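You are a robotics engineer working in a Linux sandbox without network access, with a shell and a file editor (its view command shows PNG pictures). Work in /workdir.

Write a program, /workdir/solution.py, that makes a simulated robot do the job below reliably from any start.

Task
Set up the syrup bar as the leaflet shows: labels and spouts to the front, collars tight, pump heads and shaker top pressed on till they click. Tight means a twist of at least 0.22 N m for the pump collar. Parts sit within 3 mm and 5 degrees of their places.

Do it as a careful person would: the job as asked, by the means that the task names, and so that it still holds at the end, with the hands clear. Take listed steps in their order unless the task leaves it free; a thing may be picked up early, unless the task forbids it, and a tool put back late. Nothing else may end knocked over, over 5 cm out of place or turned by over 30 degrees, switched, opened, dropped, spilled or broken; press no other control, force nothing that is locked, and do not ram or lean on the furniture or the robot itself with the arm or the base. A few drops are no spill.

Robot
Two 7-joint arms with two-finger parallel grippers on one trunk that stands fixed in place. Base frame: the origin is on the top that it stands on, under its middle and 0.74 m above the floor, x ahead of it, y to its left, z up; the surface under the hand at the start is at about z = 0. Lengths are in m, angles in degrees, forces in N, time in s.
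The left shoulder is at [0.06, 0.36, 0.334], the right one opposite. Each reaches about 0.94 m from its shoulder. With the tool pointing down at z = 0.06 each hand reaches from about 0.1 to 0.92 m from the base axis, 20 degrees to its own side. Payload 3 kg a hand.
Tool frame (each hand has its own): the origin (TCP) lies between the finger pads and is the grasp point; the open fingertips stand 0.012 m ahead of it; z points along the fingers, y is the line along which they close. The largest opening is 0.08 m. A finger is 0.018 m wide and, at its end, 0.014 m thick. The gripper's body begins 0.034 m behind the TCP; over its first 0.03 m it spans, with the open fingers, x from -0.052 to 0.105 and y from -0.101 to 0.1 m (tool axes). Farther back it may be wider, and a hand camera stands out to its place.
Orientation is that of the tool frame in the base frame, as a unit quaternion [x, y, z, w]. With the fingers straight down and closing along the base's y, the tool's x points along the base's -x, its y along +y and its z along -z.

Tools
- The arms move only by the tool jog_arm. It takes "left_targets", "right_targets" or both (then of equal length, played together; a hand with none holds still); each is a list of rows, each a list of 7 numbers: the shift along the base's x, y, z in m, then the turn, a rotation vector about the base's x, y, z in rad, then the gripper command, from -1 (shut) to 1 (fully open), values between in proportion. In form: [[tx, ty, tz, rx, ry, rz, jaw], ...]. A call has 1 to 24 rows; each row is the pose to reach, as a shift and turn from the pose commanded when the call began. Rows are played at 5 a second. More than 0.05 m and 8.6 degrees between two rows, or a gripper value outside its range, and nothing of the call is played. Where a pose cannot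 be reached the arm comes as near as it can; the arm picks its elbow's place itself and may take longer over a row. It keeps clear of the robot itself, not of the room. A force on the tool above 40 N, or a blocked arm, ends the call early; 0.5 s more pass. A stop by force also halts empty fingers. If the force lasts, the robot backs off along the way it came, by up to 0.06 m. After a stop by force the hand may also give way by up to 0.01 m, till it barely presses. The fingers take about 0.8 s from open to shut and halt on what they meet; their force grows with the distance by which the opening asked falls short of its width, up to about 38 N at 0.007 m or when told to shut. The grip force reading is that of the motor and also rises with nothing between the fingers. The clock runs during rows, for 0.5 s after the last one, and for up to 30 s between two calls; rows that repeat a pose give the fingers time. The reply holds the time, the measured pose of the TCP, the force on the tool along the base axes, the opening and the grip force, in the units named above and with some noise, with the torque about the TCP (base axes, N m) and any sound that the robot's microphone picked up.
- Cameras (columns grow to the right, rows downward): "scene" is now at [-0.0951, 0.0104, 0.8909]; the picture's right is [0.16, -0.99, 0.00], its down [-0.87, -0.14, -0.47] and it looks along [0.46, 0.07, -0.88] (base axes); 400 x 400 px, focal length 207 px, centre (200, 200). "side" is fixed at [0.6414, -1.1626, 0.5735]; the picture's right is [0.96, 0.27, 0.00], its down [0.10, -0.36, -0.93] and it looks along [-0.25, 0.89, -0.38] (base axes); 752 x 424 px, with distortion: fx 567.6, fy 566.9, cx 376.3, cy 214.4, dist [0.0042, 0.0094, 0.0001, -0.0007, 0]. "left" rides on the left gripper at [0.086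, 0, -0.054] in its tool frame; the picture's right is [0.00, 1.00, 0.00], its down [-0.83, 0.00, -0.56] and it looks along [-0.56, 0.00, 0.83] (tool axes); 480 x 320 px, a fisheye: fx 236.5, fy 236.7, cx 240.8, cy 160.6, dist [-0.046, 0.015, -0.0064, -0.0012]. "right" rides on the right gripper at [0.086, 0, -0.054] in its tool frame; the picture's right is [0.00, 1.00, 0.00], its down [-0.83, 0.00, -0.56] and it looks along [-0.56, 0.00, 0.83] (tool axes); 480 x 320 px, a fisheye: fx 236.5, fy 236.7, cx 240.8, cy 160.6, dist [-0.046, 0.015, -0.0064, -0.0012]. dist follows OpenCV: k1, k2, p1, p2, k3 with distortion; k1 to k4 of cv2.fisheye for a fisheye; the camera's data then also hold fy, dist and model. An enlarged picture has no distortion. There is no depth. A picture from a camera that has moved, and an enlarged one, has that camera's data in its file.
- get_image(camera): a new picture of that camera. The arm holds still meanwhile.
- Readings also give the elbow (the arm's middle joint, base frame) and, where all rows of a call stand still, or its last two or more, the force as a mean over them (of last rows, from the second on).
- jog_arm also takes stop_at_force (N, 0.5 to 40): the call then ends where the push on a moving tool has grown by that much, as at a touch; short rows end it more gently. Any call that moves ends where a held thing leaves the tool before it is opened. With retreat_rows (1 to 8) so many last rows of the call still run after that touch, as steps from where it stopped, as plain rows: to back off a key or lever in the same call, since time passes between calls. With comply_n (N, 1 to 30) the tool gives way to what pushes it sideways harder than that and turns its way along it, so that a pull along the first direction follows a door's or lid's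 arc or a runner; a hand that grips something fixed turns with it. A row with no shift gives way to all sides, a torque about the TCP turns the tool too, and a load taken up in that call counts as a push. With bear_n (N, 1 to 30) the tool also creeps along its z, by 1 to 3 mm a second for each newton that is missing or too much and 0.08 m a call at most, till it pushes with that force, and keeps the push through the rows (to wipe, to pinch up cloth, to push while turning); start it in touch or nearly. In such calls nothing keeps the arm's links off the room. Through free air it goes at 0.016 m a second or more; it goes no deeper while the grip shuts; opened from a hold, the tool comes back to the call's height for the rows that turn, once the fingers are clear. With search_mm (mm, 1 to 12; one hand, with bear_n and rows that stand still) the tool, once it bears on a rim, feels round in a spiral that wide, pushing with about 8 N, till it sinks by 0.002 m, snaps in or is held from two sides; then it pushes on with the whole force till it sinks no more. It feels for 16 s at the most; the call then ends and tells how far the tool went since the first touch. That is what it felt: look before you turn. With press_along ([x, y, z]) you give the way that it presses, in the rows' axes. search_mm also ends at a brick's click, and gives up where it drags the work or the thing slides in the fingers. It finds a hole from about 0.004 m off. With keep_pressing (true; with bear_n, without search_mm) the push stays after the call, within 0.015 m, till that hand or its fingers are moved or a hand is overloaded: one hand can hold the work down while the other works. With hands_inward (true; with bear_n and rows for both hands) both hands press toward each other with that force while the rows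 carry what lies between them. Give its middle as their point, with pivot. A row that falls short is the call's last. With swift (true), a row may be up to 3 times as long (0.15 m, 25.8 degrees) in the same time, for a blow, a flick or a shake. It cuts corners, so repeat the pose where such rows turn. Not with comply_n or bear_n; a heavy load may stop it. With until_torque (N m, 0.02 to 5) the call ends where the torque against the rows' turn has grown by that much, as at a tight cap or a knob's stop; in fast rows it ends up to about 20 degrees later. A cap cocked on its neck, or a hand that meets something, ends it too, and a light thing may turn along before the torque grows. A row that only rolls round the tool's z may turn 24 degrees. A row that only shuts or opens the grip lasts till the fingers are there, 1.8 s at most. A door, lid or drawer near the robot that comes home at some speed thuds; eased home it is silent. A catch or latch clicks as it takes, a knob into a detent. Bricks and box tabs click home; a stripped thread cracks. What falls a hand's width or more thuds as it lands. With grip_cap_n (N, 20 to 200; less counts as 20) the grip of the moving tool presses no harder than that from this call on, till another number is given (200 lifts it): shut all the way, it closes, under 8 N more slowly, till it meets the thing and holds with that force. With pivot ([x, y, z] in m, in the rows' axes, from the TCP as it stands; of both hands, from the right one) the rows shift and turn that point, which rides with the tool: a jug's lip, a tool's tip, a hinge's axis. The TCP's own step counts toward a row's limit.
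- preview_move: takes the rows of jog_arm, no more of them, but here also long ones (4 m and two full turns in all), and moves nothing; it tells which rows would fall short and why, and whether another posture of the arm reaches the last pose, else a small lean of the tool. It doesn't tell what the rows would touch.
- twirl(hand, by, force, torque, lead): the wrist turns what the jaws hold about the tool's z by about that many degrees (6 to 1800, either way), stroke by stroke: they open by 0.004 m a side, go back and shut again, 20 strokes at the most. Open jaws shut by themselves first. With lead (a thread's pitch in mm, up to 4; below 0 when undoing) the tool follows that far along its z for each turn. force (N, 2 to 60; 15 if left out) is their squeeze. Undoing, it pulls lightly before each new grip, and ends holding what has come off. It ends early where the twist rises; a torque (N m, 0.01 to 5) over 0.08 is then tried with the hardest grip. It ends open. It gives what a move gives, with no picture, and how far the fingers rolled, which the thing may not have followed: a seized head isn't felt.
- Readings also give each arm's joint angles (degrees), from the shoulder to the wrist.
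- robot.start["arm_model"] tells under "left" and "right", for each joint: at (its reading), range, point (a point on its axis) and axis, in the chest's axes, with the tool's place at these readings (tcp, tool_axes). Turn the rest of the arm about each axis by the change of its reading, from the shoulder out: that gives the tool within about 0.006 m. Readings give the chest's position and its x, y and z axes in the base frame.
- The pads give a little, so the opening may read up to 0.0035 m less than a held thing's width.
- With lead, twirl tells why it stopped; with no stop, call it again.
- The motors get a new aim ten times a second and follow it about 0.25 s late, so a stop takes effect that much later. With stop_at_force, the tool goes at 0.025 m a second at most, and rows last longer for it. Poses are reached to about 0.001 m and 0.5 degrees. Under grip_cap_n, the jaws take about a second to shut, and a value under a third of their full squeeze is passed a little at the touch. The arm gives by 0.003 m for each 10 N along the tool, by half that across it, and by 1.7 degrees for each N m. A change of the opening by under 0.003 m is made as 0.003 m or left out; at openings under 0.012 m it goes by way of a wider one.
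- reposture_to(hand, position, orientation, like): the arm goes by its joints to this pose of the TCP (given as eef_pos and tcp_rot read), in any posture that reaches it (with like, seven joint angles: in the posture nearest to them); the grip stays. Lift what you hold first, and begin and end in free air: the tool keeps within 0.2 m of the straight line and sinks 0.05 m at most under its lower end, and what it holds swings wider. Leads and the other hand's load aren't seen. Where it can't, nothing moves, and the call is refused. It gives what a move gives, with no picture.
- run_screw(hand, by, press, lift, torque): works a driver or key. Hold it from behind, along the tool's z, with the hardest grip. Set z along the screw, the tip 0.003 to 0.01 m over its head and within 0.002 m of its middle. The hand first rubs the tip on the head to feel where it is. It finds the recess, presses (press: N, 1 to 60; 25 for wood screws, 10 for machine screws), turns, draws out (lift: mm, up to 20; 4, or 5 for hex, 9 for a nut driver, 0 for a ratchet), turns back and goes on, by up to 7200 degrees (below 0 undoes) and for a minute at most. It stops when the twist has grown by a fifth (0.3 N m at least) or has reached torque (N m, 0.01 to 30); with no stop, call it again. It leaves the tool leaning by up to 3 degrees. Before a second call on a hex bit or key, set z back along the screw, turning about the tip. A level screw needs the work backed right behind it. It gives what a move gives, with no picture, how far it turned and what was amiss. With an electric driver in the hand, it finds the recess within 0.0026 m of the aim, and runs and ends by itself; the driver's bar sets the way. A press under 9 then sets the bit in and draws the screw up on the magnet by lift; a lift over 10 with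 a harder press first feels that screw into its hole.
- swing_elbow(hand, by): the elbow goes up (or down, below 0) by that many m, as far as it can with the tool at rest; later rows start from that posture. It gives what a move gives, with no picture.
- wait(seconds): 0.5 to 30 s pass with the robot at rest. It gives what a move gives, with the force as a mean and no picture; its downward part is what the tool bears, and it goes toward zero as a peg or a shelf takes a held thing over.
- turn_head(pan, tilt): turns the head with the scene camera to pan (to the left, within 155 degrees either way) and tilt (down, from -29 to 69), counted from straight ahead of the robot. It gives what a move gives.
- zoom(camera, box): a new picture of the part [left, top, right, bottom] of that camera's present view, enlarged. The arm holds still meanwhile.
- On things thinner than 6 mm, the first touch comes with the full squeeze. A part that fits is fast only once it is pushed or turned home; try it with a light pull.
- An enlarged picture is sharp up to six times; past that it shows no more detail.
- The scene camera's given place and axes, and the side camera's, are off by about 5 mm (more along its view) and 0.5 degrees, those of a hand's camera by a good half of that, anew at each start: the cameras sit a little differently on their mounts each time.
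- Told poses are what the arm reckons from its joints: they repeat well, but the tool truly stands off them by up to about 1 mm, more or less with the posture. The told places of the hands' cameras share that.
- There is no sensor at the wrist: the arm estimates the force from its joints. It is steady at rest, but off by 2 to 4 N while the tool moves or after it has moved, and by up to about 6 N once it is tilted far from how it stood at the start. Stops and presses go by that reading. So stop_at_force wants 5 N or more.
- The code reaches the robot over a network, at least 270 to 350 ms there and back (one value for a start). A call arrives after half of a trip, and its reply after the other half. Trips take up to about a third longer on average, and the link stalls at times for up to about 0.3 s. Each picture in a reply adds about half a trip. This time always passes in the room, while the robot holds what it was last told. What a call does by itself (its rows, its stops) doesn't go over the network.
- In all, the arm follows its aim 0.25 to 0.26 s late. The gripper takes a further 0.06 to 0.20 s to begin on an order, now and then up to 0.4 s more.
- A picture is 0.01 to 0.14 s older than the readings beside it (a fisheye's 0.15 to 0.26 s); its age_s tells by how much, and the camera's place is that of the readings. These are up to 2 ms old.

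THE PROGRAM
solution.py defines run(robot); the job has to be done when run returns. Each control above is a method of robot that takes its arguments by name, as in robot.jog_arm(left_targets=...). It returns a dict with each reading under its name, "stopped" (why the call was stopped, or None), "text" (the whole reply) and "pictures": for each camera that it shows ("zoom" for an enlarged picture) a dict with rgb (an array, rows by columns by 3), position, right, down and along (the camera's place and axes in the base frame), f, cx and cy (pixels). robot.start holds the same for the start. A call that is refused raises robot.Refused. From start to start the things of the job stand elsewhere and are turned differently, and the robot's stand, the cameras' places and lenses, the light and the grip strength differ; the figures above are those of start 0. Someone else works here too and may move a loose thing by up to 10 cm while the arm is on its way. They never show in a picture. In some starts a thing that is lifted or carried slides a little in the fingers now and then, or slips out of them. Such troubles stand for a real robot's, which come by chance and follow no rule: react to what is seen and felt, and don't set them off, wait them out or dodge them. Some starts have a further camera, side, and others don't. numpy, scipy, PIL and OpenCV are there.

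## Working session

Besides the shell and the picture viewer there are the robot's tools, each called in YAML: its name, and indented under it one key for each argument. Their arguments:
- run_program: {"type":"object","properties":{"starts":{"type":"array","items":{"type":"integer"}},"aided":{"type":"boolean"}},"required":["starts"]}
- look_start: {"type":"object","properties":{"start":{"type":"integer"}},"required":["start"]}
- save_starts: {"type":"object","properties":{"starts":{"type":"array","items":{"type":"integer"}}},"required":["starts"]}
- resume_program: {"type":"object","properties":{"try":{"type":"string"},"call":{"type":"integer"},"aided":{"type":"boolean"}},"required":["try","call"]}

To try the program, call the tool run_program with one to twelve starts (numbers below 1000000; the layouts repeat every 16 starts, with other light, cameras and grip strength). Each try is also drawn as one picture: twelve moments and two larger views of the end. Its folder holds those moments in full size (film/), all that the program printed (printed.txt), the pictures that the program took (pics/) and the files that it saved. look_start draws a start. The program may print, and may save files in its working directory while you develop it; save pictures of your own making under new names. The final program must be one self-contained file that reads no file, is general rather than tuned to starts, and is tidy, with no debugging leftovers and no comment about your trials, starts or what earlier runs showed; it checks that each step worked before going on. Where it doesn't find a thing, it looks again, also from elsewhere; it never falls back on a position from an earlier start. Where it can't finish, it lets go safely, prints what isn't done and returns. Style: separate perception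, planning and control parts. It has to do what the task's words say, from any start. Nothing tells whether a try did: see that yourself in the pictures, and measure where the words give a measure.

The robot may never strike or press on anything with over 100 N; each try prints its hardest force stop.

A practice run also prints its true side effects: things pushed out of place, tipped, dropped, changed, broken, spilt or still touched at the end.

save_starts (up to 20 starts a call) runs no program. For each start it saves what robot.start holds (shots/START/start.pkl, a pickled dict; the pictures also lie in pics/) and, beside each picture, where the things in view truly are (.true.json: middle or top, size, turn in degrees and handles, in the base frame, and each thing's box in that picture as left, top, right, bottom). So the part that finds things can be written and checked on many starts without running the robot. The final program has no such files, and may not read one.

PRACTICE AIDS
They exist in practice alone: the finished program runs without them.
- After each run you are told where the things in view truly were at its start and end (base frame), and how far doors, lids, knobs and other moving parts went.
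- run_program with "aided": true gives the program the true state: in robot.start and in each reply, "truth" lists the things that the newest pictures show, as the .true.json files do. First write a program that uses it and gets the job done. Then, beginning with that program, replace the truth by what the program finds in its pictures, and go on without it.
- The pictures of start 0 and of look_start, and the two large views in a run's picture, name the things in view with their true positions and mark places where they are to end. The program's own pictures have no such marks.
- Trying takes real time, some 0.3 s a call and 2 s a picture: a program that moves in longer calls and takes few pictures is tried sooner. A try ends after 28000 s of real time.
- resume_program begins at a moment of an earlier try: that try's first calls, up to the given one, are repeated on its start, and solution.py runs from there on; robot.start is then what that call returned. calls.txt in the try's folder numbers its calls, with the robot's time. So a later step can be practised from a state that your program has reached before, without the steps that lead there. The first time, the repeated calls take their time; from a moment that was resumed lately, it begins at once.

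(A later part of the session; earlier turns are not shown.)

```bash
cd /workdir; cat dev/p5_scout.py
```

```text
# ======================================================================================================
# Control, part 2: getting about, and looking for things
# ======================================================================================================

INVENTORY = {STAND: 1, RACK: 1, **{flask: 1 for flask in FLASKS}, SHAKER: 1, TROUGH: 1, COLLAR: 4, HEAD: 4, TOP: 1}
SURE, DOUBTFUL, PRINTED = 0.75, 0.42, 0.22


class NoWay(Trouble):
    """The arm can't be brought to where it is wanted."""


class Missing(Trouble):
    def __init__(self, thing):
        super().__init__(f"the {thing.shape.name} is not where it was")
        self.thing = thing


class Mover:
    """Takes the hands about the room, with what they carry."""

    def __init__(self, body, planner):
        self.body, self.planner = body, planner
        self.loads = {hand: None for hand in HANDS}

    def space(self, hand):
        other = self.body.posture(OTHER[hand])
        if self.loads[hand]:
            return self.planner.carrying(hand, other, self.loads[hand])
        return self.planner.space(hand, other, opening=self.body.width(hand))

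    def steer(self, hand, goal):
        """Takes the tool by rows along the line that a move of the joints to the goal would give it."""
        start = self.body.posture(hand)
        steps = np.linspace(0, 1, int(np.abs(goal - start).max() / (20 * DEG)) + 2)[:, None]
        poses = self.body.arms[hand].tool(start + steps * (goal - start))
        if not self.space(hand).allows(start, poses):
            return False
        for T in poses[1:]:
            self.body.glide(hand, T)
        return True

    def travel(self, hand, goal):
        """Returns whether the tool got to where the posture has it."""
        for _ in range(4):
            way = [] if self.body.is_at(hand, goal) else self.space(hand).way(self.body.posture(hand), goal)
            if way is None:
                return False
            refused = next((q for q in way if not self.body.reposture(hand, q)), None)
            if refused is None:
                return True
            if not self.steer(hand, refused):
                return False
            if refused is way[-1]:
                return True
        return False

    def park(self, hand):
        if not any(self.travel(hand, posture) for posture in PARKS[hand]):
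            raise Trouble(f"there is no way to park the {hand} arm")

    def park_both(self):
        for hand in sorted(HANDS, key=lambda hand: self.body.tool(hand)[2, 3]):
            self.park(hand)

    def go(self, reaches):
        """Goes to the start of the first of these reaches that there is a way to, and returns it."""
        for reach in reaches[:8]:
            hand = reach.hand
            if self.travel(OTHER[hand], reach.park) and self.travel(hand, reach.posture):
                if self.body.is_at(hand, reach.posture) or reach.space.allows(self.body.posture(hand), reach.path):
                    return reach
            self.planner.failed.append(reach)
        raise NoWay("there is no way to get there")


class Scout:
    """Finds the things, and keeps their poses in the room up to date."""

    def __init__(self, body, room, planner, mover):
        self.body, self.room, self.planner, self.mover = body, room, planner, mover
        self.cameras = Cameras(body, room)
        self.doubts, self.vacant = [], []
        self.ground = lattice(np.arange(0.04, 0.72, 0.03), np.arange(-0.8, 0.82, 0.03), [0.01])
        self.unseen = np.ones(len(self.ground), bool)

    def explore(self):
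        """Learns the room and the cameras' mounts, and finds all parts. Returns the stand."""
        body, room = self.body, self.room
        extent = body.arms["left"].balls(np.array([body.posture("left"), PARKS["left"][0]]), ARM_BALLS)[..., 1] + ARM_BALLS[:, 4]
        room.area[1, 1], room.unknown_height = extent.max() + 0.03, 0.27
        self.mover.park_both()
        stand = self.find_stand()
        room.unknown_height = 0.17
        for hand in HANDS:
            self.calibrate_hand(hand, stand)
        self.mover.park_both()
        picture = self.cameras.overview()
        picture.blockers = body.shadow("scene")
        seen = locate(STAND, stand.pose, picture, 0.025, 1 * DEG, UNCALIBRATED)
        self.cameras.mounts["scene"] = calibrate(STAND, [picture], [seen.pose], known=stand.pose)[1]
        room.things = [stand]
        self.find_furniture(picture)
        picture.blockers += room.blockers()
        self.take_stock(picture, room.area)
        self.search(INVENTORY)
        room.unknown_height = 0.0
        return stand

    def find_furniture(self, picture):
        self.room.area = table_edges(picture, table_colour(picture, np.array([[0.1, 0.5], [-0.45, 0.4]])))
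        self.room.things.append(Thing(LEAFLET, spot_leaflet(picture, self.room.area).pose))

    def find_stand(self):
        for pan, tilt in ((0, 62), (15, 56), (-15, 56)):
            self.body.call("turn_head", pan=pan, tilt=tilt)
            picture, self.room.things = self.cameras.overview(), []
            self.find_furniture(picture)
            for score, T in spot(STAND, picture, self.room.area, 1, self.room.bulk(), UNCALIBRATED):
                if score > DOUBTFUL:
                    return self.room.add(STAND, upright(*T[:2, 3], 0, yaw_of(T)))
        raise Trouble("the stand is not to be seen")

    def calibrate_hand(self, hand, stand):
        """Learns a hand camera's mount from two opposite views of the stand, between which only the wrist turns."""
        above, axis = stand.pose[:3, 3] + 0.2 * UP, yaw_of(stand.pose)
        paths = [[tool_pose(above, first + way * angle) for angle in (0, np.pi / 2, np.pi)]
                 for first in axis + np.radians([0, 180, 20, 160, 200, 340]) for way in (1, -1)]
        path = self.mover.go(self.planner.reaches(hand, paths)).path
        pictures, fits = [], []
        for turns in ([], path[1:]):
            for T in turns:
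                self.body.glide(hand, T)
            pictures.append(self.cameras.closeup(hand, apply(self.body.tool(hand), [[-0.06, 0, 0.18]]), 0.125, [stand]))
            guesses = [stand.pose] if fits or hand != HANDS[0] else [stand.pose, stand.pose @ upright(0, 0, 0, np.pi)]
            fits.append(max((locate(STAND, T, pictures[-1], 0.024, 1.5 * DEG, UNCALIBRATED) for T in guesses), key=lambda fit: fit.support))
            stand.pose = upright(*fits[-1].pose[:2, 3], 0, yaw_of(fits[-1].pose))
        fit, self.cameras.mounts[hand] = calibrate(STAND, pictures, [fit.pose for fit in fits])
        stand.pose = fit.pose

    def lacking(self, shape):
        return INVENTORY[shape] - len(self.room.all(shape))

    def is_ruled_out(self, shape, T, picture):
        """A sighting from afar does not count where a close look has shown that no such thing is there."""
        return picture.camera == "scene" and any(shape is other and apart(T, place) < 0.01 for other, place in self.vacant)

    def take_stock(self, picture, area):
        """Adds the things that are still lacking and that the picture shows within the area."""
        for shape in filter(self.lacking, INVENTORY):
            for score, T in spot(shape, picture, area, self.lacking(shape), self.room.bulk())[:self.lacking(shape) + 1]:
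                if not self.room.has_room_for(shape, T) or self.is_ruled_out(shape, T, picture):
                    continue
                if score > SURE and self.lacking(shape):
                    self.room.add(shape, upright(*T[:2, 3], 0, yaw_of(T))).signs = label_signs(T, picture) if shape in FLASKS else {}
                    picture.blockers += moved(shape.opaque, T)
                elif score > DOUBTFUL and picture.camera == "scene":
                    self.doubts.append((score, shape, T))
        inside = ((self.ground[:, :2] > area[:, 0]) & (self.ground[:, :2] < area[:, 1])).all(1)
        self.unseen &= ~(inside & picture.shows(picture.project(self.ground), 20) & ~hidden(self.ground, picture.eye, picture.blockers, -0.012))

    def lookout(self):
        """The next point worth a close look: a doubtful sighting, else the middle of the largest patch not yet seen."""
        self.doubts = sorted((doubt for doubt in self.doubts if self.lacking(doubt[1])), key=lambda doubt: doubt[0])
        if self.doubts:
            return self.doubts.pop()[2][:3, 3] + 0.02 * UP
        left = self.room.area[1, 1]
        bases = [cylinder(0.1, (0, 0.3), *arm.base[:2, 3]) for arm in self.body.arms.values()] + HEAD_POST[:1]
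        points = self.ground[self.unseen & (np.abs(self.ground[:, 1] - left + 0.65) < 0.6) & (distances(self.room.bulk() + bases, self.ground).min(1) > 0.015)]
        if not len(points):
            return None
        worth = np.exp(-(np.linalg.norm(points[:, :2] - (0.25, left - 0.65), axis=1) / 0.45) ** 2)
        return points[((np.linalg.norm(points[:, None] - points, axis=-1) < 0.09) @ worth).argmax()]

    def search(self, shapes, looks=18):
        """Looks about with the hand cameras till none of these shapes is lacking, or nothing is left to look at."""
        for _ in range(looks):
            point = self.lookout() if any(map(self.lacking, shapes)) else None
            if point is None:
                return
            self.unseen &= np.linalg.norm(self.ground - point, axis=1) > 0.035
            with suppress(NoWay):
                self.look_round(self.mover.go(self.planner.views(point, SPINS, 0.3)).hand, point)

    def find(self, shape):
        """Looks for a lacking thing: first round the place where it was lost, then all over the table."""
        room = self.room
        room.unknown_height = max(solid.frame[2, 3] + solid.half[2] for solid in (PUMP if shape is RACK else shape).bulk) + 0.01
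        for thing in room.lost:
            self.doubts.append((1.0, thing.shape, thing.pose))
            self.unseen |= np.linalg.norm(self.ground[:, :2] - thing.pose[:2, 3], axis=1) < 0.13
        try:
            self.search([shape], 2)
            for _ in range(2):
                if self.lacking(shape):
                    self.mover.park_both()
                    self.take_stock(self.cameras.overview(), room.area)
                    self.search([shape], 10)
                    self.unseen |= bool(self.lacking(shape))
        finally:
            room.unknown_height = 0.0
        if self.lacking(shape):
            raise Trouble(f"a {shape.name} is not to be found")

    def look_round(self, hand, point, reach=0.12):
        area = np.column_stack([point[:2] - reach, np.minimum(point[:2] + reach, self.room.area[:, 1])])
        self.take_stock(self.cameras.closeup(hand, point[None], reach + 0.02), area)

    def looks_of(self, thing):
        """The shape that a thing shows: a pump's collar counts as a part of it."""
        return COLLARED_PUMP if thing.shape is PUMP and len(self.room.pile(thing)) > 1 else thing.shape

    def measure(self, thing, picture, radius, swing):
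        """Updates the thing's pose from the picture."""
        fit = locate(self.looks_of(thing), thing.pose, picture, radius, swing)
        if fit.support < 0.3 or fit.count < 40:
            self.vacant.append((thing.shape, thing.pose))
            raise Missing(thing)
        measured = upright(*fit.pose[:2, 3], thing.pose[2, 3], yaw_of(fit.pose))
        if thing.shape is TROUGH and abs(picture.pose[:3, 0] @ thing.pose[:3, 0]) < 0.7:
            measured = measured @ upright((inverse(measured) @ thing.pose)[0, 3], 0)
        self.room.move(thing, measured)
        if thing.shape in FLASKS:
            for quarter, sign in label_signs(measured, picture).items():
                thing.signs[quarter] = max(sign, thing.signs.get(quarter, 0))

    def inspect(self, hand, thing, radius=0.012, swing=6 * DEG):
        """Measures a thing in a close-up of its own."""
        points = apply(thing.pose, thing.shape.points)
        self.measure(thing, self.cameras.closeup(hand, points, radius + 0.004, [thing]), radius, swing)

    def inspect_load(self, hand, site=None):
        """Measures how the hand holds its part, and in the same picture where the base of its site stands."""
        tool, load = self.body.tool(hand), self.mover.loads[hand]
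        thing = load.thing
        points, shown = apply(tool @ load.held, thing.shape.points), [thing]
        if site:
            base = site.base.thing
            there = apply(base.pose, base.shape.points)
            points = np.vstack([points, there[np.linalg.norm(there - site.pose[:3, 3], axis=1) < (0.06 if base.shape is PUMP else 0.16)]])
            shown += self.room.pile(base) if base.shape is PUMP else [base]
        picture = self.cameras.closeup(hand, points, 0.008, shown)
        fit = locate_in_hand(thing.shape, tool @ load.held, tool, picture)
        if fit.support < 0.25:
            raise Trouble(f"the {thing.shape.name} is not seen in the hand")
        thing.pose, load.held = fit.pose, inverse(tool) @ fit.pose
        if site:
            picture.blockers += moved(thing.shape.bulk + thing.shape.opaque, thing.pose)
            self.measure(base, picture, 0.005, 1 * DEG if base.shape is STAND else 4 * DEG)

    def look_past_load(self, hand, base):
        """Shifts the hand, where that is needed for its camera to see the base past the part that it holds."""
        tool, load = self.body.aims[hand], self.mover.loads[hand]
        side, space, lens = tool[:3, 1], self.mover.space(hand), self.cameras.lenses[hand]
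        riding = self.body.hand_shadow(hand) + moved(load.thing.shape.opaque, tool @ load.held)
        shifts = [0 * side, 0.018 * side, -0.018 * side] + [distance * np.cross(side, UP) for distance in (0.02, 0.04, 0.06)]
        counts = np.zeros(len(shifts))
        for k, shift in enumerate(shifts):
            if k == 0 or space.allows(self.body.posture(hand), [shifted(tool, shift / 2), shifted(tool, shift)]):
                lens.pose = shifted(tool, shift) @ CAMERA_ON_TOOL
                lens.blockers = moved(riding, pose(shift)) + self.room.blockers([load.thing] + self.room.pile(base))
                counts[k] = len(Outline(self.looks_of(base), base.pose, lens).points)
        choice = np.argmax(counts >= 0.75 * counts.max())
        if choice:
            self.body.glide(hand, shifted(tool, shifts[choice]))

    def look_across(self, trough, hand):
        """Measures the trough from its side, where both its ends show."""
        headings = yaw_of(trough.pose) + np.radians([90, -90, 70, 110, -70, -110])
        self.inspect(self.mover.go(self.planner.views(trough.pose[:3, 3], headings, 0.24, [hand], [trough])).hand, trough)

    def read_label(self, flask):
        """Looks at a flask till the face with its label is known, and makes that face its front."""
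        for _ in range(4):
            unseen = [quarter for quarter in range(4) if quarter not in flask.signs]
            printed = [quarter for quarter, sign in flask.signs.items() if sign > PRINTED]
            if printed or len(unseen) == 1:
                front = max(printed, key=flask.signs.get) if printed else unseen[0]
                flask.pose = flask.pose @ upright(0, 0, 0, front * np.pi / 2)
                flask.signs = {(quarter - front) % 4: sign for quarter, sign in flask.signs.items()}
                return
            if not unseen:
                flask.signs = {}
                continue
            toward = [yaw_of(flask.pose) + (quarter + 1) * np.pi / 2 for quarter in unseen]
            point, views = flask.pose[:3, 3] + 0.06 * UP, []
            for wanted in (2, 1):
                headings = [h for h in yaw_of(flask.pose) + np.arange(8) * np.pi / 4 if (np.cos(h - np.array(toward)) > 0.5).sum() >= wanted]
                views += [replace(view, cost=view.cost - 2 * wanted) for view in self.planner.views(point, headings, 0.25, HANDS, [flask], (10 * DEG, 0.0, 25 * DEG))]
            self.inspect(self.mover.go(sorted(views, key=lambda view: view.cost)).hand, flask)
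        raise Trouble(f"the label of the {flask.shape.name} is not to be seen")
```

```bash
cd /workdir; cat dev/p6_job.py; cat dev/devtail.py; cat dev/build.py
```

```text
# ======================================================================================================
# Control, part 3: handling the parts
# ======================================================================================================

THREAD_TRAVEL, THREAD_PITCH_MM, COLLAR_TORQUE = 0.0065, 3.3, 0.4


class Hands:
    """The skills. `retreats` holds for each hand the pose in free air that it goes back to when a step fails."""

    def __init__(self, body, room, planner, mover, scout):
        self.body, self.room, self.planner, self.mover, self.scout = body, room, planner, mover, scout
        self.loads, self.retreats = mover.loads, {}

    def straddle(self, load, picks):
        """Brings the open jaws round the thing. Returns the hand."""
        body, thing, hand, planned = self.body, load.thing, picks[0].hand, load.thing.pose
        if thing.shape is TROUGH:
            self.scout.look_across(thing, hand)
        reach = self.mover.go(picks)
        body.grip(hand, load.hold.opening)

        def grasp():
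            if load.hold.round:
                return shifted(reach.path[1], thing.pose[:3, 3] - planned[:3, 3])
            return thing.pose @ inverse(planned) @ reach.path[1]

        self.scout.inspect(hand, thing)
        self.retreats[hand] = backed(grasp(), STANDOFF)
        self.planner.failed.append(reach)
        body.glide(hand, backed(grasp(), STANDOFF - 0.02))
        body.glide(hand, grasp(), stop_at_force=10)
        self.scout.inspect(hand, thing, 0.003, 2 * DEG)
        body.settle(hand, grasp(), 0.0006)
        if np.linalg.norm(body.tool(hand)[:3, 3] - grasp()[:3, 3]) > 0.003:
            raise Trouble(f"the hand does not get near enough to the {thing.shape.name}")
        self.planner.failed.pop()
        return hand

    def grasp(self, hand, load):
        thing = load.thing
        held = inverse(self.body.tool(hand)) @ thing.pose
        if thing.shape is TROUGH and held[:3, 0] @ load.held[:3, 0] < 0:
            held = held @ upright(0, 0, 0, np.pi)
        self.body.grip(hand, 0.0)
        if not load.hold.fits(self.body.width(hand)):
            self.body.grip(hand, load.hold.opening)
            raise Trouble(f"the jaws did not close on the {thing.shape.name}")
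        self.loads[hand], thing.carrier = replace(load, held=held), None

    def pick(self, load, picks):
        """Takes the thing and lifts it. Returns the hand."""
        hand = self.straddle(load, picks)
        self.grasp(hand, load)
        self.retreats[hand] = raised(self.body.aims[hand], load.hold.lift)
        self.body.glide(hand, self.retreats[hand], 0.015)
        del self.retreats[hand]
        self.check_hold(hand)
        return hand

    def holds(self, hand):
        return bool(self.loads[hand]) and self.loads[hand].hold.fits(self.body.width(hand))

    def check_hold(self, hand):
        if not self.holds(hand):
            raise Trouble("the part slipped from the fingers")

    def seating(self, hand, target):
        """The tool pose that puts the held part at the target; a round one may keep its turn."""
        load = self.loads[hand]
        if load.hold.round:
            target = upright(*target[:3, 3], yaw_of(self.body.tool(hand) @ load.held))
        return target @ load.grip

    def carry(self, hand, targets, height):
        """Takes the held part to this height above one of the targets, and returns that one."""
        reach = self.mover.go(self.planner.placings(hand, self.loads[hand], targets, height))
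        self.retreats[hand] = reach.path[0]
        self.check_hold(hand)
        return reach.path[1] @ self.loads[hand].held

    def bring(self, hand, site):
        """Brings the held part to just above its site. Returns the tool pose that seats it."""
        self.carry(hand, site.targets, site.looks[0])
        if site.base.shape is not STAND:
            self.scout.look_past_load(hand, site.base.thing)
        for height, lower in zip(site.looks, site.looks[1:] + (site.entry + 0.003,)):
            self.scout.inspect_load(hand, site)
            seated = self.seating(hand, site.pose)
            self.body.glide(hand, raised(seated, height))
            self.retreats[hand] = raised(seated, site.looks[0])
            self.body.glide(hand, raised(seated, lower), stop_at_force=8)
        self.body.settle(hand, raised(seated, lower), 0.0004, 0.2 * DEG if site.shape is TROUGH else 0.6 * DEG)
        return seated

    def above(self, hand, T):
        return self.body.tool(hand)[2, 3] - T[2, 3]

    def push(self, hand, seated, force):
        self.body.push_down(hand, self.above(hand, seated), force)
        self.check_hold(hand)

    def lower(self, hand, site, seated):
        """Lowers the part into its site as far as a light push takes it."""
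        self.push(hand, seated, 7)
        if self.above(hand, seated) > site.rest + 0.0015:
            self.push(hand, seated, 11)
        if self.above(hand, seated) > (site.rest + site.entry) / 2:
            self.body.feel_for_hole(hand)
        if self.above(hand, seated) > site.rest + 0.002:
            raise Trouble(f"the {site.name} does not go in")

    def press(self, hand, seated):
        """Presses the held part down till it clicks. Returns whether it did."""
        for force in (22, 32, 38):
            if not self.body.heard("snap", "click"):
                self.push(hand, seated, force)
        return self.body.heard("snap", "click")

    def screw(self, hand, site):
        """Turns the collar between the open jaws down its thread. Returns whether it became tight."""
        body, lowest = self.body, site.pose[2, 3] + 0.0205
        body.glide(hand, raised(body.aims[hand], lowest + THREAD_TRAVEL + 0.0015 - body.tool(hand)[2, 3]), stop_at_force=8)
        turned = 0
        for _ in range(3):
            lead = np.clip((body.tool(hand)[2, 3] - lowest) * 400, 0.2, THREAD_PITCH_MM)
            reply = body.twirl(hand, by=900, force=22, torque=COLLAR_TORQUE, lead=float(lead))
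            turned += reply["fingers rolled"]
            if "torque asked for" in (reply["stopped"] or ""):
                return turned > 500
        return False

    def let_go(self, hand, opening=None):
        load = self.loads[hand]
        T = self.body.tool(hand) @ load.held
        self.body.grip(hand, opening or load.hold.opening)
        self.loads[hand], self.retreats[hand] = None, backed(self.body.tool(hand), STANDOFF)
        load.thing.pose = upright(*T[:3, 3], yaw_of(T))

    def withdraw(self, hand):
        if hand in self.retreats:
            self.body.glide(hand, self.retreats.pop(hand))

    def put_by(self, hand, spots):
        """Sets the held part down at one of the free spots."""
        thing, height = self.loads[hand].thing, self.loads[hand].hold.lift
        target = self.carry(hand, turned_poses(spots), height)
        self.scout.inspect_load(hand)
        seated = self.seating(hand, upright(*target[:3, 3], yaw_of(target)))
        self.body.glide(hand, raised(seated, height))
        self.body.glide(hand, raised(seated, 0.012), stop_at_force=8)
        self.push(hand, seated, 7)
        self.let_go(hand)
        thing.put_by = True
        thing.pose[2, 3], thing.carrier = target[2, 3], self.room.all(RACK)[0] if thing.shape is PUMP else None
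        self.withdraw(hand)

    def recover(self):
        """After a failed step: notes what has fallen, and brings the hands back into free air."""
        for hand in HANDS:
            if self.loads[hand] and not self.holds(hand):
                thing, self.loads[hand] = self.loads[hand].thing, None
                thing.pose = upright(*self.body.tool(hand)[:2, 3])
                self.room.lose(thing)
            if hand in self.retreats:
                self.body.move(hand, self.retreats.pop(hand))


# ======================================================================================================
# Control, part 4: the job
# ======================================================================================================

ATTEMPTS, EASY = 8, 8.5


class Job:
    def __init__(self, robot):
        self.body, self.room = Body(robot), Room()
        self.planner = Planner(self.body, self.room)
        self.mover = Mover(self.body, self.planner)
        self.scout = Scout(self.body, self.room, self.planner, self.mover)
        self.hands = Hands(self.body, self.room, self.planner, self.mover, self.scout)
        self.sites = []

    def loose(self, site):
        """The parts that could go to the site, the nearest first."""
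        for shape in dict.fromkeys(thing.shape for thing in self.room.lost if thing.shape is not PUMP):
            if self.scout.lacking(shape):
                self.scout.find(shape)
        if all(thing.placed for thing in self.room.all(site.shape)):
            self.scout.find(RACK if site.shape is PUMP else site.shape)
        return sorted((thing for thing in self.room.all(site.shape) if not thing.placed), key=lambda thing: apart(thing.pose, site.pose))

    def fetch(self, site):
        """Picks up a part for the site, by way of a free spot where no one grip serves well. Returns the hand."""
        holds = [HOLDS[site.shape]] + (MAKESHIFTS[TROUGH] if site.shape is TROUGH else [])
        for limit in (EASY, 1.5 * EASY, np.inf, np.inf):
            things = self.loose(site)
            if site.shape in FLASKS:
                self.scout.read_label(things[0])
            for thing in things:
                plan = self.planner.transfer(thing, holds, site.targets, site.looks[0], limit)
                if plan:
                    return self.hands.pick(*plan)
            if site.shape is not PUMP:
                any(self.relay(thing, limit) for thing in things if not thing.put_by or limit == np.inf)
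        raise Trouble(f"the {site.shape.name} is out of reach")

    def relay(self, thing, limit):
        """Takes the thing to a free spot. Returns whether there is a way to do so that costs less than `limit`."""
        holds = [HOLDS[thing.shape]] + MAKESHIFTS.get(thing.shape, [])
        for spot in self.planner.free_spots(thing)[:3] if self.planner.within_reach(thing, holds) else ():
            plan = self.planner.transfer(thing, holds, turned_poses([spot]), HOLDS[thing.shape].lift, limit + 1)
            if plan:
                self.hands.put_by(self.hands.pick(*plan), [spot])
                return True
        return False

    def mount(self, site):
        hands = self.hands
        hand = next((hand for hand in HANDS if hands.loads[hand]), None) or self.fetch(site)
        thing = hands.loads[hand].thing
        seated = hands.bring(hand, site)
        self.body.sounds.clear()
        hands.lower(hand, site, seated)
        fast = hands.press(hand, seated) if site.shape in (HEAD, TOP) else True
        hands.let_go(hand, 0.046 if site.shape is COLLAR else None)
        site.thing, thing.carrier, thing.placed = thing, site.base.thing, True
        thing.pose = upright(*site.pose[:3, 3], yaw_of(thing.pose))
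        if site.shape is COLLAR:
            fast = hands.screw(hand, site)
            hands.retreats[hand] = backed(self.body.tool(hand), STANDOFF)
        hands.withdraw(hand)
        self.check(hand, site, fast)

    def check(self, hand, site, fast):
        try:
            self.scout.inspect(hand, site.thing, 0.005)
        except Missing:
            print("not seen", site.name)
        if not fast:
            print("not fast", site.name)

    def fill(self, site):
        for attempt in range(ATTEMPTS):
            try:
                return self.mount(site)
            except Trouble as trouble:
                self.note(site, trouble)
                self.hands.recover()
                if isinstance(trouble, Missing) and not trouble.thing.placed and trouble.thing.shape is not STAND:
                    self.room.lose(trouble.thing.carrier or trouble.thing)
        raise Trouble(f"the {site.name} could not be fitted")

    def note(self, site, trouble):
        print(f"{site.name}: {trouble}")


def run(robot):
    job = Job(robot)
    job.sites = leaflet_steps(job.scout.explore())
    for site in job.sites:
        job.fill(site)
    job.mover.park_both()


# ---- development logger ----
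import time as _time, pickle as _pickle, traceback as _tb
_LOG = open('log.txt', 'w'); _T0 = _time.time(); _PICS = []; _FITS = []
np.set_printoptions(precision=2, suppress=True, linewidth=250)
def log(*a): print(*a, file=_LOG, flush=True)
class _Spy:
    def __init__(s, robot): s.robot = robot; s.start = robot.start; s.Refused = robot.Refused; s.n = 0; s.last = robot.start; s.truth = []; s.known = {}
    def __getattr__(s, name):
        def call(**k):
            s.n += 1
            kk = {a: (round(b, 3) if isinstance(b, float) else b) for a, b in k.items() if a not in ('left_targets', 'right_targets', 'position', 'orientation', 'like', 'hand')}
            try: r = getattr(s.robot, name)(**k)
            except s.robot.Refused as e:
                log(f'#{s.n}', name, kk, 'REFUSED', e, k.get('hand'), np.round(k.get('position', 0), 3).tolist(), np.round(k.get('like', 0), 1).tolist()); s.n -= 1; raise
            if 'truth' in r:
                s.truth = r['truth']
                for t in s.truth:
                    old = s.known.setdefault(t['name'], [])
                    if not any(np.linalg.norm(np.subtract(t['centre'], c)) < .008 for c in old):
                        if s.n > 30 and (t['foot_top_z'][0] < .012 or t['tilt'] > 15): log(f'   #{s.n} TRUTH new place', t['name'], t['centre'], t['yaw'], t['tilt'])
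                        old.append(t['centre'])
            if name in ('zoom', 'get_image'):
                pic = list(r['pictures'].values())[0]
                _PICS.append(dict(n=s.n, camera=k['camera'], kind=name, position=pic['position'], cx=pic['cx'], truth=r.get('truth'),
                                  **{a: s.last[a] for a in ('left_eef_pos', 'left_tcp_rot', 'right_eef_pos', 'right_tcp_rot', 'left_width', 'right_width')}))
                log(f'#{s.n}', name, kk); return r
            if 'left_eef_pos' in r: s.last = r
            h = s.h = 'left' if 'left_targets' in k or k.get('hand') == 'left' else 'right' if name != 'wait' else getattr(s, '__dict__').get('h', 'left')
            extra = [l for l in r['text'].split('\n') if not l.startswith(('left_', 'right_', 'chest', 'head pan', 'time_s', 'left joints', 'right joints', 'stops so far'))]
            rows = k.get(h + '_targets')
            log(f'#{s.n}', name, kk or '', h[0], (f'd={(np.array(rows[-1][:3]) * 1000).round(1)}{f" r{np.degrees(np.linalg.norm(rows[-1][3:6])):.1f}" if np.linalg.norm(rows[-1][3:6]) > .01 else ""} j={rows[-1][6]:.2f} n={len(rows)}' if rows else ''), 't', r.get('time_s'), 'p', r.get(h + '_eef_pos'), 'F', r.get(h + '_ft_force'), 'T', r.get(h + '_ft_torque'),
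                'w', r.get(h + '_width'), r.get(h + '_grip_force'), f"q {r.get(h + '_joint angles')} dq {np.abs(np.array(r.get(h + '_joint angles')) - k['like']).max():.0f}" if name == 'reposture_to' else '', ' | '.join(extra))
            return r
        return call
def truth_of(shape, T, within=.03):
    n = 'syrup stand' if shape is STAND else shape.name.replace(' flask', ' syrup flask')
    c = {STAND: (0, 0, .022), TROUGH: (0, 0, .01), PUMP: (0, 0, .078), COLLAR: (0, 0, .0085), HEAD: (0, -.0205, .0105), SHAKER: (0, 0, .034), TOP: (0, 0, .008)}.get(shape, (0, 0, .0675))
    P = apply(T, c); L = [t for t in SPY.truth if t['name'] == n]
    t = min(L, key=lambda t: np.linalg.norm(P - t['centre'])) if L else None
    return (t, P) if t and np.linalg.norm(P - t['centre']) < within else (None, P)
def truth_error(shape, T):
    t, P = truth_of(shape, T)
    return f"ERR {((P - t['centre']) * 1000).round(1)} yaw {np.degrees(wrap(yaw_of(T) - t['yaw'] * DEG, shape.symmetry or 1e-6)):.1f} tilt {np.degrees(lean_of(T)):.1f}/{t['tilt']}" if t else ''
def _record(kind, shape, T, picture, fit, **more):
    _FITS.append(dict(kind=kind, n=SPY.n, shape=shape.name, T=T, camera=picture.camera, eye=picture.pose, blockers=[(b.frame, b.half, b.radius) for b in picture.blockers],
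                      fit=fit.pose, support=fit.support, truth=truth_of(shape, T)[0], **more))
_in_hand, _locate, _calibrate, _measure, _fill = locate_in_hand, locate, calibrate, Scout.measure, Job.fill
def locate_in_hand(shape, T, tool, picture, *a):
    fit = _in_hand(shape, T, tool, picture, *a); change = inverse(tool) @ fit.pose @ inverse(T) @ tool
    _record('hand', shape, T, picture, fit, tool=tool)
    log(f'   #{SPY.n} in hand', round(fit.support, 2), fit.count, (change[:3, 3] * 1000).round(1), np.degrees(Rotation.from_matrix(change[:3, :3]).as_rotvec()).round(1), truth_error(shape, fit.pose), '| before', truth_error(shape, T))
    return fit
def locate(shape, T, picture, *a):
    global _LAST
    _LAST = _locate(shape, T, picture, *a); return _LAST
def calibrate(shape, pictures, *a, **k):
    fit, mount = _calibrate(shape, pictures, *a, **k)
    log('   calibrated', pictures[0].camera, round(fit.support, 2), truth_error(shape, fit.pose)); return fit, mount
def _logged_measure(self, thing, picture, *a, **k):
    T = thing.pose
    try: return _measure(self, thing, picture, *a, **k)
    finally:
        fit = _LAST; _record('rest', thing.shape, T, picture, fit, args=a, looks=self.looks_of(thing) is not thing.shape, placed=thing.placed)
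        log(f'   #{SPY.n} measure', thing.shape.name, round(fit.support, 2), fit.count, 'moved', ((fit.pose[:3, 3] - T[:3, 3]) * 1000).round(1), round(np.degrees(wrap(yaw_of(fit.pose) - yaw_of(T))), 1), truth_error(thing.shape, fit.pose))
def _logged_fill(self, site, *a):
    log('==', site.name); checkpoint(self)
    if site is self.sites[0]: show_room(self.room)
    r = _fill(self, site, *a)
    log('   done', site.name, [(t['name'][:11], t['centre'], t['yaw'], t['tilt']) for t in SPY.truth if np.linalg.norm(t['centre'][:2] - site.pose[:2, 3]) < .03 and 'stand' not in t['name']]); return r
_print = print
def print(*a, **k):
    if not k: log('!!', *a)
    _print(*a, **k)
_add = Room.add
def _logged_add(self, shape, T):
    log(f'   #{SPY.n} found', shape.name, (T[:3, 3] * 1000).round(), truth_error(shape, T)); return _add(self, shape, T)
Scout.measure, Job.fill, Room.add = _logged_measure, _logged_fill, _logged_add
def show_room(room):
    log('area', room.area.tolist())
    for t in room.things: log('  ', t.shape.name, t.pose[:3, 3] * 1000, round(np.degrees(yaw_of(t.pose))), {k: round(float(v), 2) for k, v in t.signs.items()} or '', truth_error(t.shape, t.pose))
_run = run if 'run' in globals() else None
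def run(robot):
    global SPY, _START
    SPY = _Spy(robot); _START = dict(robot.start)
    try: (globals().get('experiment') or _run)(SPY)
    except Exception:
        log(_tb.format_exc()); print(_tb.format_exc()[-200:])
    finally:
        log('REAL', round(_time.time() - _T0), 'cpu', round(_time.process_time())); _pickle.dump(_PICS, open('pics.pkl', 'wb')); _pickle.dump(_FITS, open('fits.pkl', 'wb'))
_SHAPES = {s.name: s for s in [STAND, TROUGH, HEAD, TOP, RACK, LEAFLET, PUMP, COLLAR, SHAKER] + FLASKS}
def checkpoint(job, tag=''):
    th = job.room.things + job.room.lost; ix = lambda t: None if t is None else th.index(t)
    d = dict(things=[{**vars(t), 'shape': t.shape.name, 'carrier': ix(t.carrier)} for t in th], lost=len(job.room.lost), area=job.room.area, sites=[ix(s.thing) for s in job.sites], mounts=job.scout.cameras.mounts,
             jaws=job.body.jaws, aims=job.body.aims, loads={h: l and (ix(l.thing), vars(l.hold), l.held) for h, l in job.mover.loads.items()}, unseen=job.scout.unseen, start=_START, last={k: v for k, v in job.body.readings.items() if k != 'pictures'})
    _pickle.dump(d, open(f'cp_{SPY.n}.pkl', 'wb')); log('CHECKPOINT', SPY.n, tag, 'cpu', round(_time.process_time()), 'real', round(_time.time() - _T0))
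def restore(robot, path):
    global _START
    d = _pickle.load(open(path, 'rb')); robot.start = _START = d['start']; robot.n = int(path.split('_')[-1][:-4]); robot.last = d['last']
    job = Job(robot); job.body.readings = d['last']; job.body.jaws = d['jaws']; job.body.aims = d['aims']; job.room.area = d['area']; job.scout.cameras.mounts = d['mounts']; job.scout.unseen = d['unseen']
    for t in d['things']:
        job.room.things.append(Thing(_SHAPES[t['shape']], t['pose'])); vars(job.room.things[-1]).update({k: v for k, v in t.items() if k != 'shape'})
    th = job.room.things; job.sites = leaflet_steps(job.room.all(STAND)[0])
    for t in th: t.carrier = None if t.carrier is None else th[t.carrier]
    k = len(th) - d['lost']; job.room.things, job.room.lost = th[:k], th[k:]
    for s, i in zip(job.sites, d['sites']): s.thing = None if i is None else th[i]
    job.mover.loads.update({h: l and Load(th[l[0]], Hold(**l[1]), l[2]) for h, l in d['loads'].items()})
    return job
import sys
# usage: build.py final | build.py part1 part2 ... (dev build with logger)
P='/workdir/dev/'
ALL=['p0_head','p1_shapes','p2a_fit','p2b_find','p3_plan','p3b_grasp','p4_move','p5_scout','p6_job']
args=sys.argv[1:]
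if args==['final']: parts=ALL
elif args and args[0]=='dev': parts=ALL+['devtail']+args[1:]
else: parts=args
open('/workdir/solution.py','w').write(''.join(open(P+p+'.py').read() for p in parts))
```

```bash
cd /workdir; cat dev/lg; grep -n "!!\|==\|TRUTH" runs/025_start2/log.txt | cut -c1-200 | head -60
```

```text
#!/bin/bash
# compact log view: lg RUN [from] [to]   (call numbers); env W width, T=1 keeps torques, R=1 keeps repostures
awk -v a=${2:-0} -v b=${3:-99999} '{ if (match($0,/^ *#[0-9]+/)) { s=substr($0,RSTART,RLENGTH); gsub(/[ #]/,"",s); n=s+0 } if (n>=a && n<=b) print }' /workdir/runs/$1/log.txt | grep -v "zoom {" | ( [ -n "$R" ] && cat || grep -vE "reposture_to.*dq [0-9]+ $" ) | sed -E "s/reposture_to  /rep /; s/jog_arm /jog /; $( [ -z "$Q" ] && echo 's/ q \[[^]]*\]//;' ) $( [ -z "$T" ] && echo 's/ T \[[^]]*\]//;' ) s/'//g; s/, / /g; s/\[ +/[/g; s/ +/ /g; s/stop_at_force: /F/; s/the force on the tool changed by as much as was asked; the commanded pose now lies on the rows line as far along as the tool got/FORCE/; s/ \((left|right) hand\)//; s/ press_along: \[0 0 -1\]//; s/ t [0-9.]+ p/ p/" | cut -c1-${W:-230}
65:== drip trough
100:   #53 TRUTH new place drip trough [0.279, 0.176, 0.01] -84.0 0
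105:!! drip trough: the drip trough is not where it was
162:== cake batter flask
199:== chocolate flask
230:== raspberry flask
265:== mint flask
307:== pump of the cake batter flask
338:== pump of the chocolate flask
372:== pump of the raspberry flask
403:== pump of the mint flask
431:!! pump of the mint flask: the pump of the mint flask does not go in
449:!! pump of the mint flask: the pump of the mint flask does not go in
465:!! pump of the mint flask: the pump of the mint flask does not go in
479:!! pump of the mint flask: the pump of the mint flask does not go in
497:!! pump of the mint flask: the pump of the mint flask does not go in
514:!! pump of the mint flask: the pump of the mint flask does not go in
531:!! pump of the mint flask: the pump of the mint flask does not go in
546:!! pump of the mint flask: the pump of the mint flask does not go in
561:!! ill
```

```bash
cd /workdir; cat dev/t29.py 2>/dev/null || cat t29.py; cat dev/fitlib.py; cat dev/ov.py
```

```text
exec(open('/workdir/dev/fitlib.py').read())
import time,collections
runs=sys.argv[1].split(','); mode=sys.argv[2]; rng=np.random.default_rng(0); st=collections.defaultdict(list); t0=time.time()
for run in runs:
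    seen=set()
    for f in fits(run,lambda f:f['kind']=='hand'):
        S=f['S']; T=f['T']; t=f['truth']
        if S is PUMP and abs(err(f,T)[2])>8 if t else False:
            if len([s for s in seen if s=='slid']) and f['n']%3: continue
            seen.add('slid')
        if mode=='slide':
            ref=locate_in_hand(S,T,f['tool'],f['pic']); dz=rng.uniform(.004,.015)
            if t and abs(err(f,ref.pose)[2])>2.5: continue
            T=shifted(ref.pose,dz*UP); T=f['tool']@pose(rotation=turn('y',rng.uniform(-5,5)*DEG))@inverse(f['tool'])@T
        fit=locate_in_hand(S,T,f['tool'],f['pic'])
        if mode=='slide': e=(apply(fit.pose,CEN.get(f['shape'],(0,0,.0675)))-apply(ref.pose,CEN.get(f['shape'],(0,0,.0675))))*1000; ey=np.degrees(wrap(yaw_of(fit.pose)-yaw_of(ref.pose))) if S.symmetry>1.2 else 0; et=np.degrees(lean_of(fit.pose)-lean_of(ref.pose))
        elif t: e=err(f,fit.pose); ey=np.degrees(wrap(yaw_of(fit.pose)-t['yaw']*DEG,S.symmetry)) if S.symmetry else 0; et=np.degrees(lean_of(fit.pose))-t['tilt']
        else: e=(fit.pose[:3,3]-T[:3,3])*1000; ey=et=0
        bad=np.abs(e).max()>2.2 or abs(ey)>2.5 or abs(et)>2.2; st[S.name.split()[-1]].append((fit.support,bad))
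        if bad: print(run[4:],f['n'],S.name,'sup %.2f'%fit.support,e.round(1),'yaw %.1f tilt %.1f'%(ey,et),'' if t else 'notruth')
print({k:(len(v),sum(b for s,b in v),np.percentile([s for s,b in v],[0,50]).round(2).tolist()) for k,v in st.items()},round(time.time()-t0))
exec(open('/workdir/dev/offjob.py').read())
sys.path.insert(0,'/workdir/dev'); from lib import *
_src=open('/workdir/dev/off.py').read(); exec(_src[_src.index('def overlay'):])
CEN = {'stand': (0, 0, .022), 'drip trough': (0, 0, .01), 'pump': (0, 0, .078), 'pump collar': (0, 0, .0085), 'pump head': (0, -.0205, .0105), 'sprinkle shaker': (0, 0, .034), 'shaker top': (0, 0, .008)}
def fits(run, pick=lambda f: True):
    F=[f for f in pickle.load(open(f'/workdir/runs/{run}/fits.pkl','rb')) if pick(f)]
    meta=pickle.load(open(f'/workdir/runs/{run}/pics.pkl','rb'))
    files=[f for f in sorted(glob.glob(f'/workdir/runs/{run}/pics/*zoom.png'),key=lambda f:int(f.split('/')[-1].split('_')[0])) if not f.split('/')[-1].startswith('000_')][-len(meta):]
    byn={m['n']:f for m,f in zip(meta,files)}
    for f in F:
        p=Picture(load_pic(byn[f['n']]),f['camera'],blockers=[Solid(*b) for b in f['blockers']]); p.pose=f['eye']; f['pic']=p; f['S']=_SHAPES[f['shape']]; f['run']=run
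    return F
def err(f,T):
    t=f['truth']
    return (apply(T,CEN.get(f['shape'],(0,0,.0675)))-t['centre'])*1000 if t else np.full(3,np.nan)
# ov.py RUN:n[:kind] ... overlays of logged fits (green = fit, red = before)
exec(open('/workdir/dev/fitlib.py').read())
ims=[]
for a in sys.argv[1:]:
    run,n,*k=a.split(':')
    f=fits(run,lambda f:f['n']==int(n) and (not k or f['kind']==k[0]))[0]; p=f['pic']; S=f['S']
    if f.get('looks'): S=COLLARED_PUMP
    uv=Outline(S,f['fit'],p,True).uv; lo,hi=uv.min(0),uv.max(0); c=(lo+hi)/2; r=max((hi-lo).max()*.62,60); k=250/r
    M=np.array([[k,0,250-k*c[0]],[0,k,250-k*c[1]]]); im=cv2.warpAffine(bright(p.rgb),M,(500,500),flags=cv2.INTER_CUBIC)
    for T,col in ((f['T'],(255,0,0)),(f['fit'],(0,255,0))):
        for u in Outline(S,T,p).uv: cv2.circle(im,tuple(((u*k+M[:,2])*4).astype(int)),3,col,-1,shift=2)
    ims.append(label(im,a[4:]+' %.2f'%f['support']))
save('a.png',grid(ims,3))
```

```bash
cd /workdir; dev/lg 025_start2 36 80 | cut -c1-220; grep -n "drip" runs/025_start2/log.txt | head -8 | cut -c1-200
```

```text
 #44 found chocolate flask [216. 637. 0.] ERR [-2. -1.3 -0.5] yaw 4.2 tilt 0.0/0
 #44 found pump head [162. 405. 0.] 
== drip trough
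CHECKPOINT 44 cpu 35 real 102
area [[-0.02 0.7840000000000005] [-0.85 0.8120000000000016]]
 stand [397.6 146.64 -0.01] -90 ERR [0.6 -0.4 -0. ] yaw 0.3 tilt 0.0/0
 leaflet [554.94 115.48 0.03] -84 
 rack [483.43 -230.81 0. ] 80 
 pump [470.22 -307.69 6. ] 80 ERR [0.2 -0.7 -0. ] yaw 0.0 tilt 0.0/0
 pump [479.02 -256.44 6. ] 80 ERR [0. -1.4 -0. ] yaw 0.0 tilt 0.0/0
 pump [487.83 -205.19 6. ] 80 ERR [0.8 -1.2 -0. ] yaw 0.0 tilt 0.0/0
 pump [496.64 -153.94 6. ] 80 ERR [0.6 -0.9 -0. ] yaw 0.0 tilt 0.0/0
 cake batter flask [551.27 500.83 0. ] 56 {3: 0.0} ERR [1.3 0.8 -0.5] yaw -0.2 tilt 0.0/0
 raspberry flask [458.23 557.02 0. ] 43 {3: 0.05} ERR [1.2 1. -0.5] yaw -0.5 tilt 0.0/0
 mint flask [385.46 416.96 0. ] 37 {3: 0.04} ERR [1.5 -0. -0.5] yaw 0.3 tilt 0.0/0
 sprinkle shaker [341.97 580.64 0. ] 0 ERR [7. 6.6 0. ] yaw -0.0 tilt 0.0/0
 drip trough [231.72 184.38 0. ] 96 ERR [0.7 0.4 0. ] yaw -0.5 tilt 0.0/0
 pump collar [260.53 -160.77 0. ] 0 ERR [0.5 -0.8 -0.5] yaw 0.0 tilt 0.0/0
 pump collar [198.55 -12.47 0. ] 0 ERR [0.6 -0.5 -0.5] yaw 0.0 tilt 0.0/0
 pump collar [273.63 -267.09 0. ] 0 
 pump collar [185.7 -144.25 0. ] 0 ERR [0.7 -1.3 -0.5] yaw -0.0 tilt 0.0/0
 pump head [369.05 -177.03 0. ] -9 ERR [-0.3 -1.3 -0.5] yaw -2.3 tilt 0.0/0
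 pump head [345.12 -112.61 0. ] 98 ERR [1.4 -0.7 -0.5] yaw 1.3 tilt 0.0/0
 pump head [216.66 409.93 0. ] 27 
 shaker top [255.89 -5.56 0. ] 30 
 chocolate flask [215.97 636.74 0. ] 73 {3: 0.58} ERR [-2. -1.3 -0.5] yaw 4.2 tilt 0.0/0
 pump head [161.72 405.13 0. ] -179 
 #49 measure drip trough 0.58 259 moved [1.9 1.9 -0.1] 0.9 ERR [2.6 2.3 -0.1] yaw 0.3 tilt 0.0/0
#51 jog r d=[0. 0. 0.] j=-0.55 n=1 p [0.2128 0.1821 0.0898] F [1.0 0.0 -0.1] w 0.0179 0.0 
 #52 measure drip trough 0.63 169 moved [-1.6 -1.9 -0. ] -0.3 ERR [0.9 0.3 -0. ] yaw 0.0 tilt 0.0/0
 #53 TRUTH new place drip trough [0.279 0.176 0.01] -84.0 0
#53 jog r d=[0. 1.5 -20. ] j=-0.55 n=2 p [0.2129 0.1832 0.0701] F [0.6 -0.1 1.6] w 0.0179 0.1 
#54 jog {F10} r d=[0. 0. -50.] j=-0.55 n=3 p [0.2128 0.1839 0.0204] F [-0.5 0.4 0.9] w 0.0179 0.1 
 #55 measure drip trough 0.3 98 moved [0.7 -0.8 0.1] -0.8 
!! drip trough: the drip trough is not where it was
#56 jog r d=[0. 0. 70.] j=-0.55 n=4 p [0.2126 0.1833 0.0903] F [-0.4 -0.4 -1.6] w 0.0179 0.2 
 #73 found drip trough [284. 172. 0.] ERR [-0.2 -2.7 -0. ] yaw -0.3 tilt 0.0/0
 #76 measure drip trough 0.63 259 moved [2.2 2.9 -0. ] -0.0 ERR [1.9 0.2 -0. ] yaw -0.4 tilt 0.0/0
#78 jog r d=[0. 0. 0.] j=-0.55 n=1 p [0.2623 0.1881 0.0897] F [0.1 -0.3 0.2] w 0.0179 0.0 
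 #79 measure drip trough 0.63 171 moved [0.1 -0.9 -0. ] -0.1 ERR [2. -0.7 -0. ] yaw -0.4 tilt 0.0/0
#80 jog r d=[2.7 -2.2 -19.3] j=-0.55 n=1 p [0.2655 0.1866 0.0703] F [0.6 -0.5 -0.4] w 0.0179 0.0 
43:   #33 found drip trough [232. 184.   0.] ERR [0.7 0.4 0. ] yaw -0.5 tilt 0.0/0
65:== drip trough
79:   drip trough [231.72 184.38   0.  ] 96  ERR [0.7 0.4 0. ] yaw -0.5 tilt 0.0/0
95:   #49 measure drip trough 0.58 259 moved [ 1.9  1.9 -0.1] 0.9 ERR [ 2.6  2.3 -0.1] yaw 0.3 tilt 0.0/0
99:   #52 measure drip trough 0.63 169 moved [-1.6 -1.9 -0. ] -0.3 ERR [ 0.9  0.3 -0. ] yaw 0.0 tilt 0.0/0
100:   #53 TRUTH new place drip trough [0.279, 0.176, 0.01] -84.0 0
104:   #55 measure drip trough 0.3 98 moved [ 0.7 -0.8  0.1] -0.8 
105:!! drip trough: the drip trough is not where it was
```

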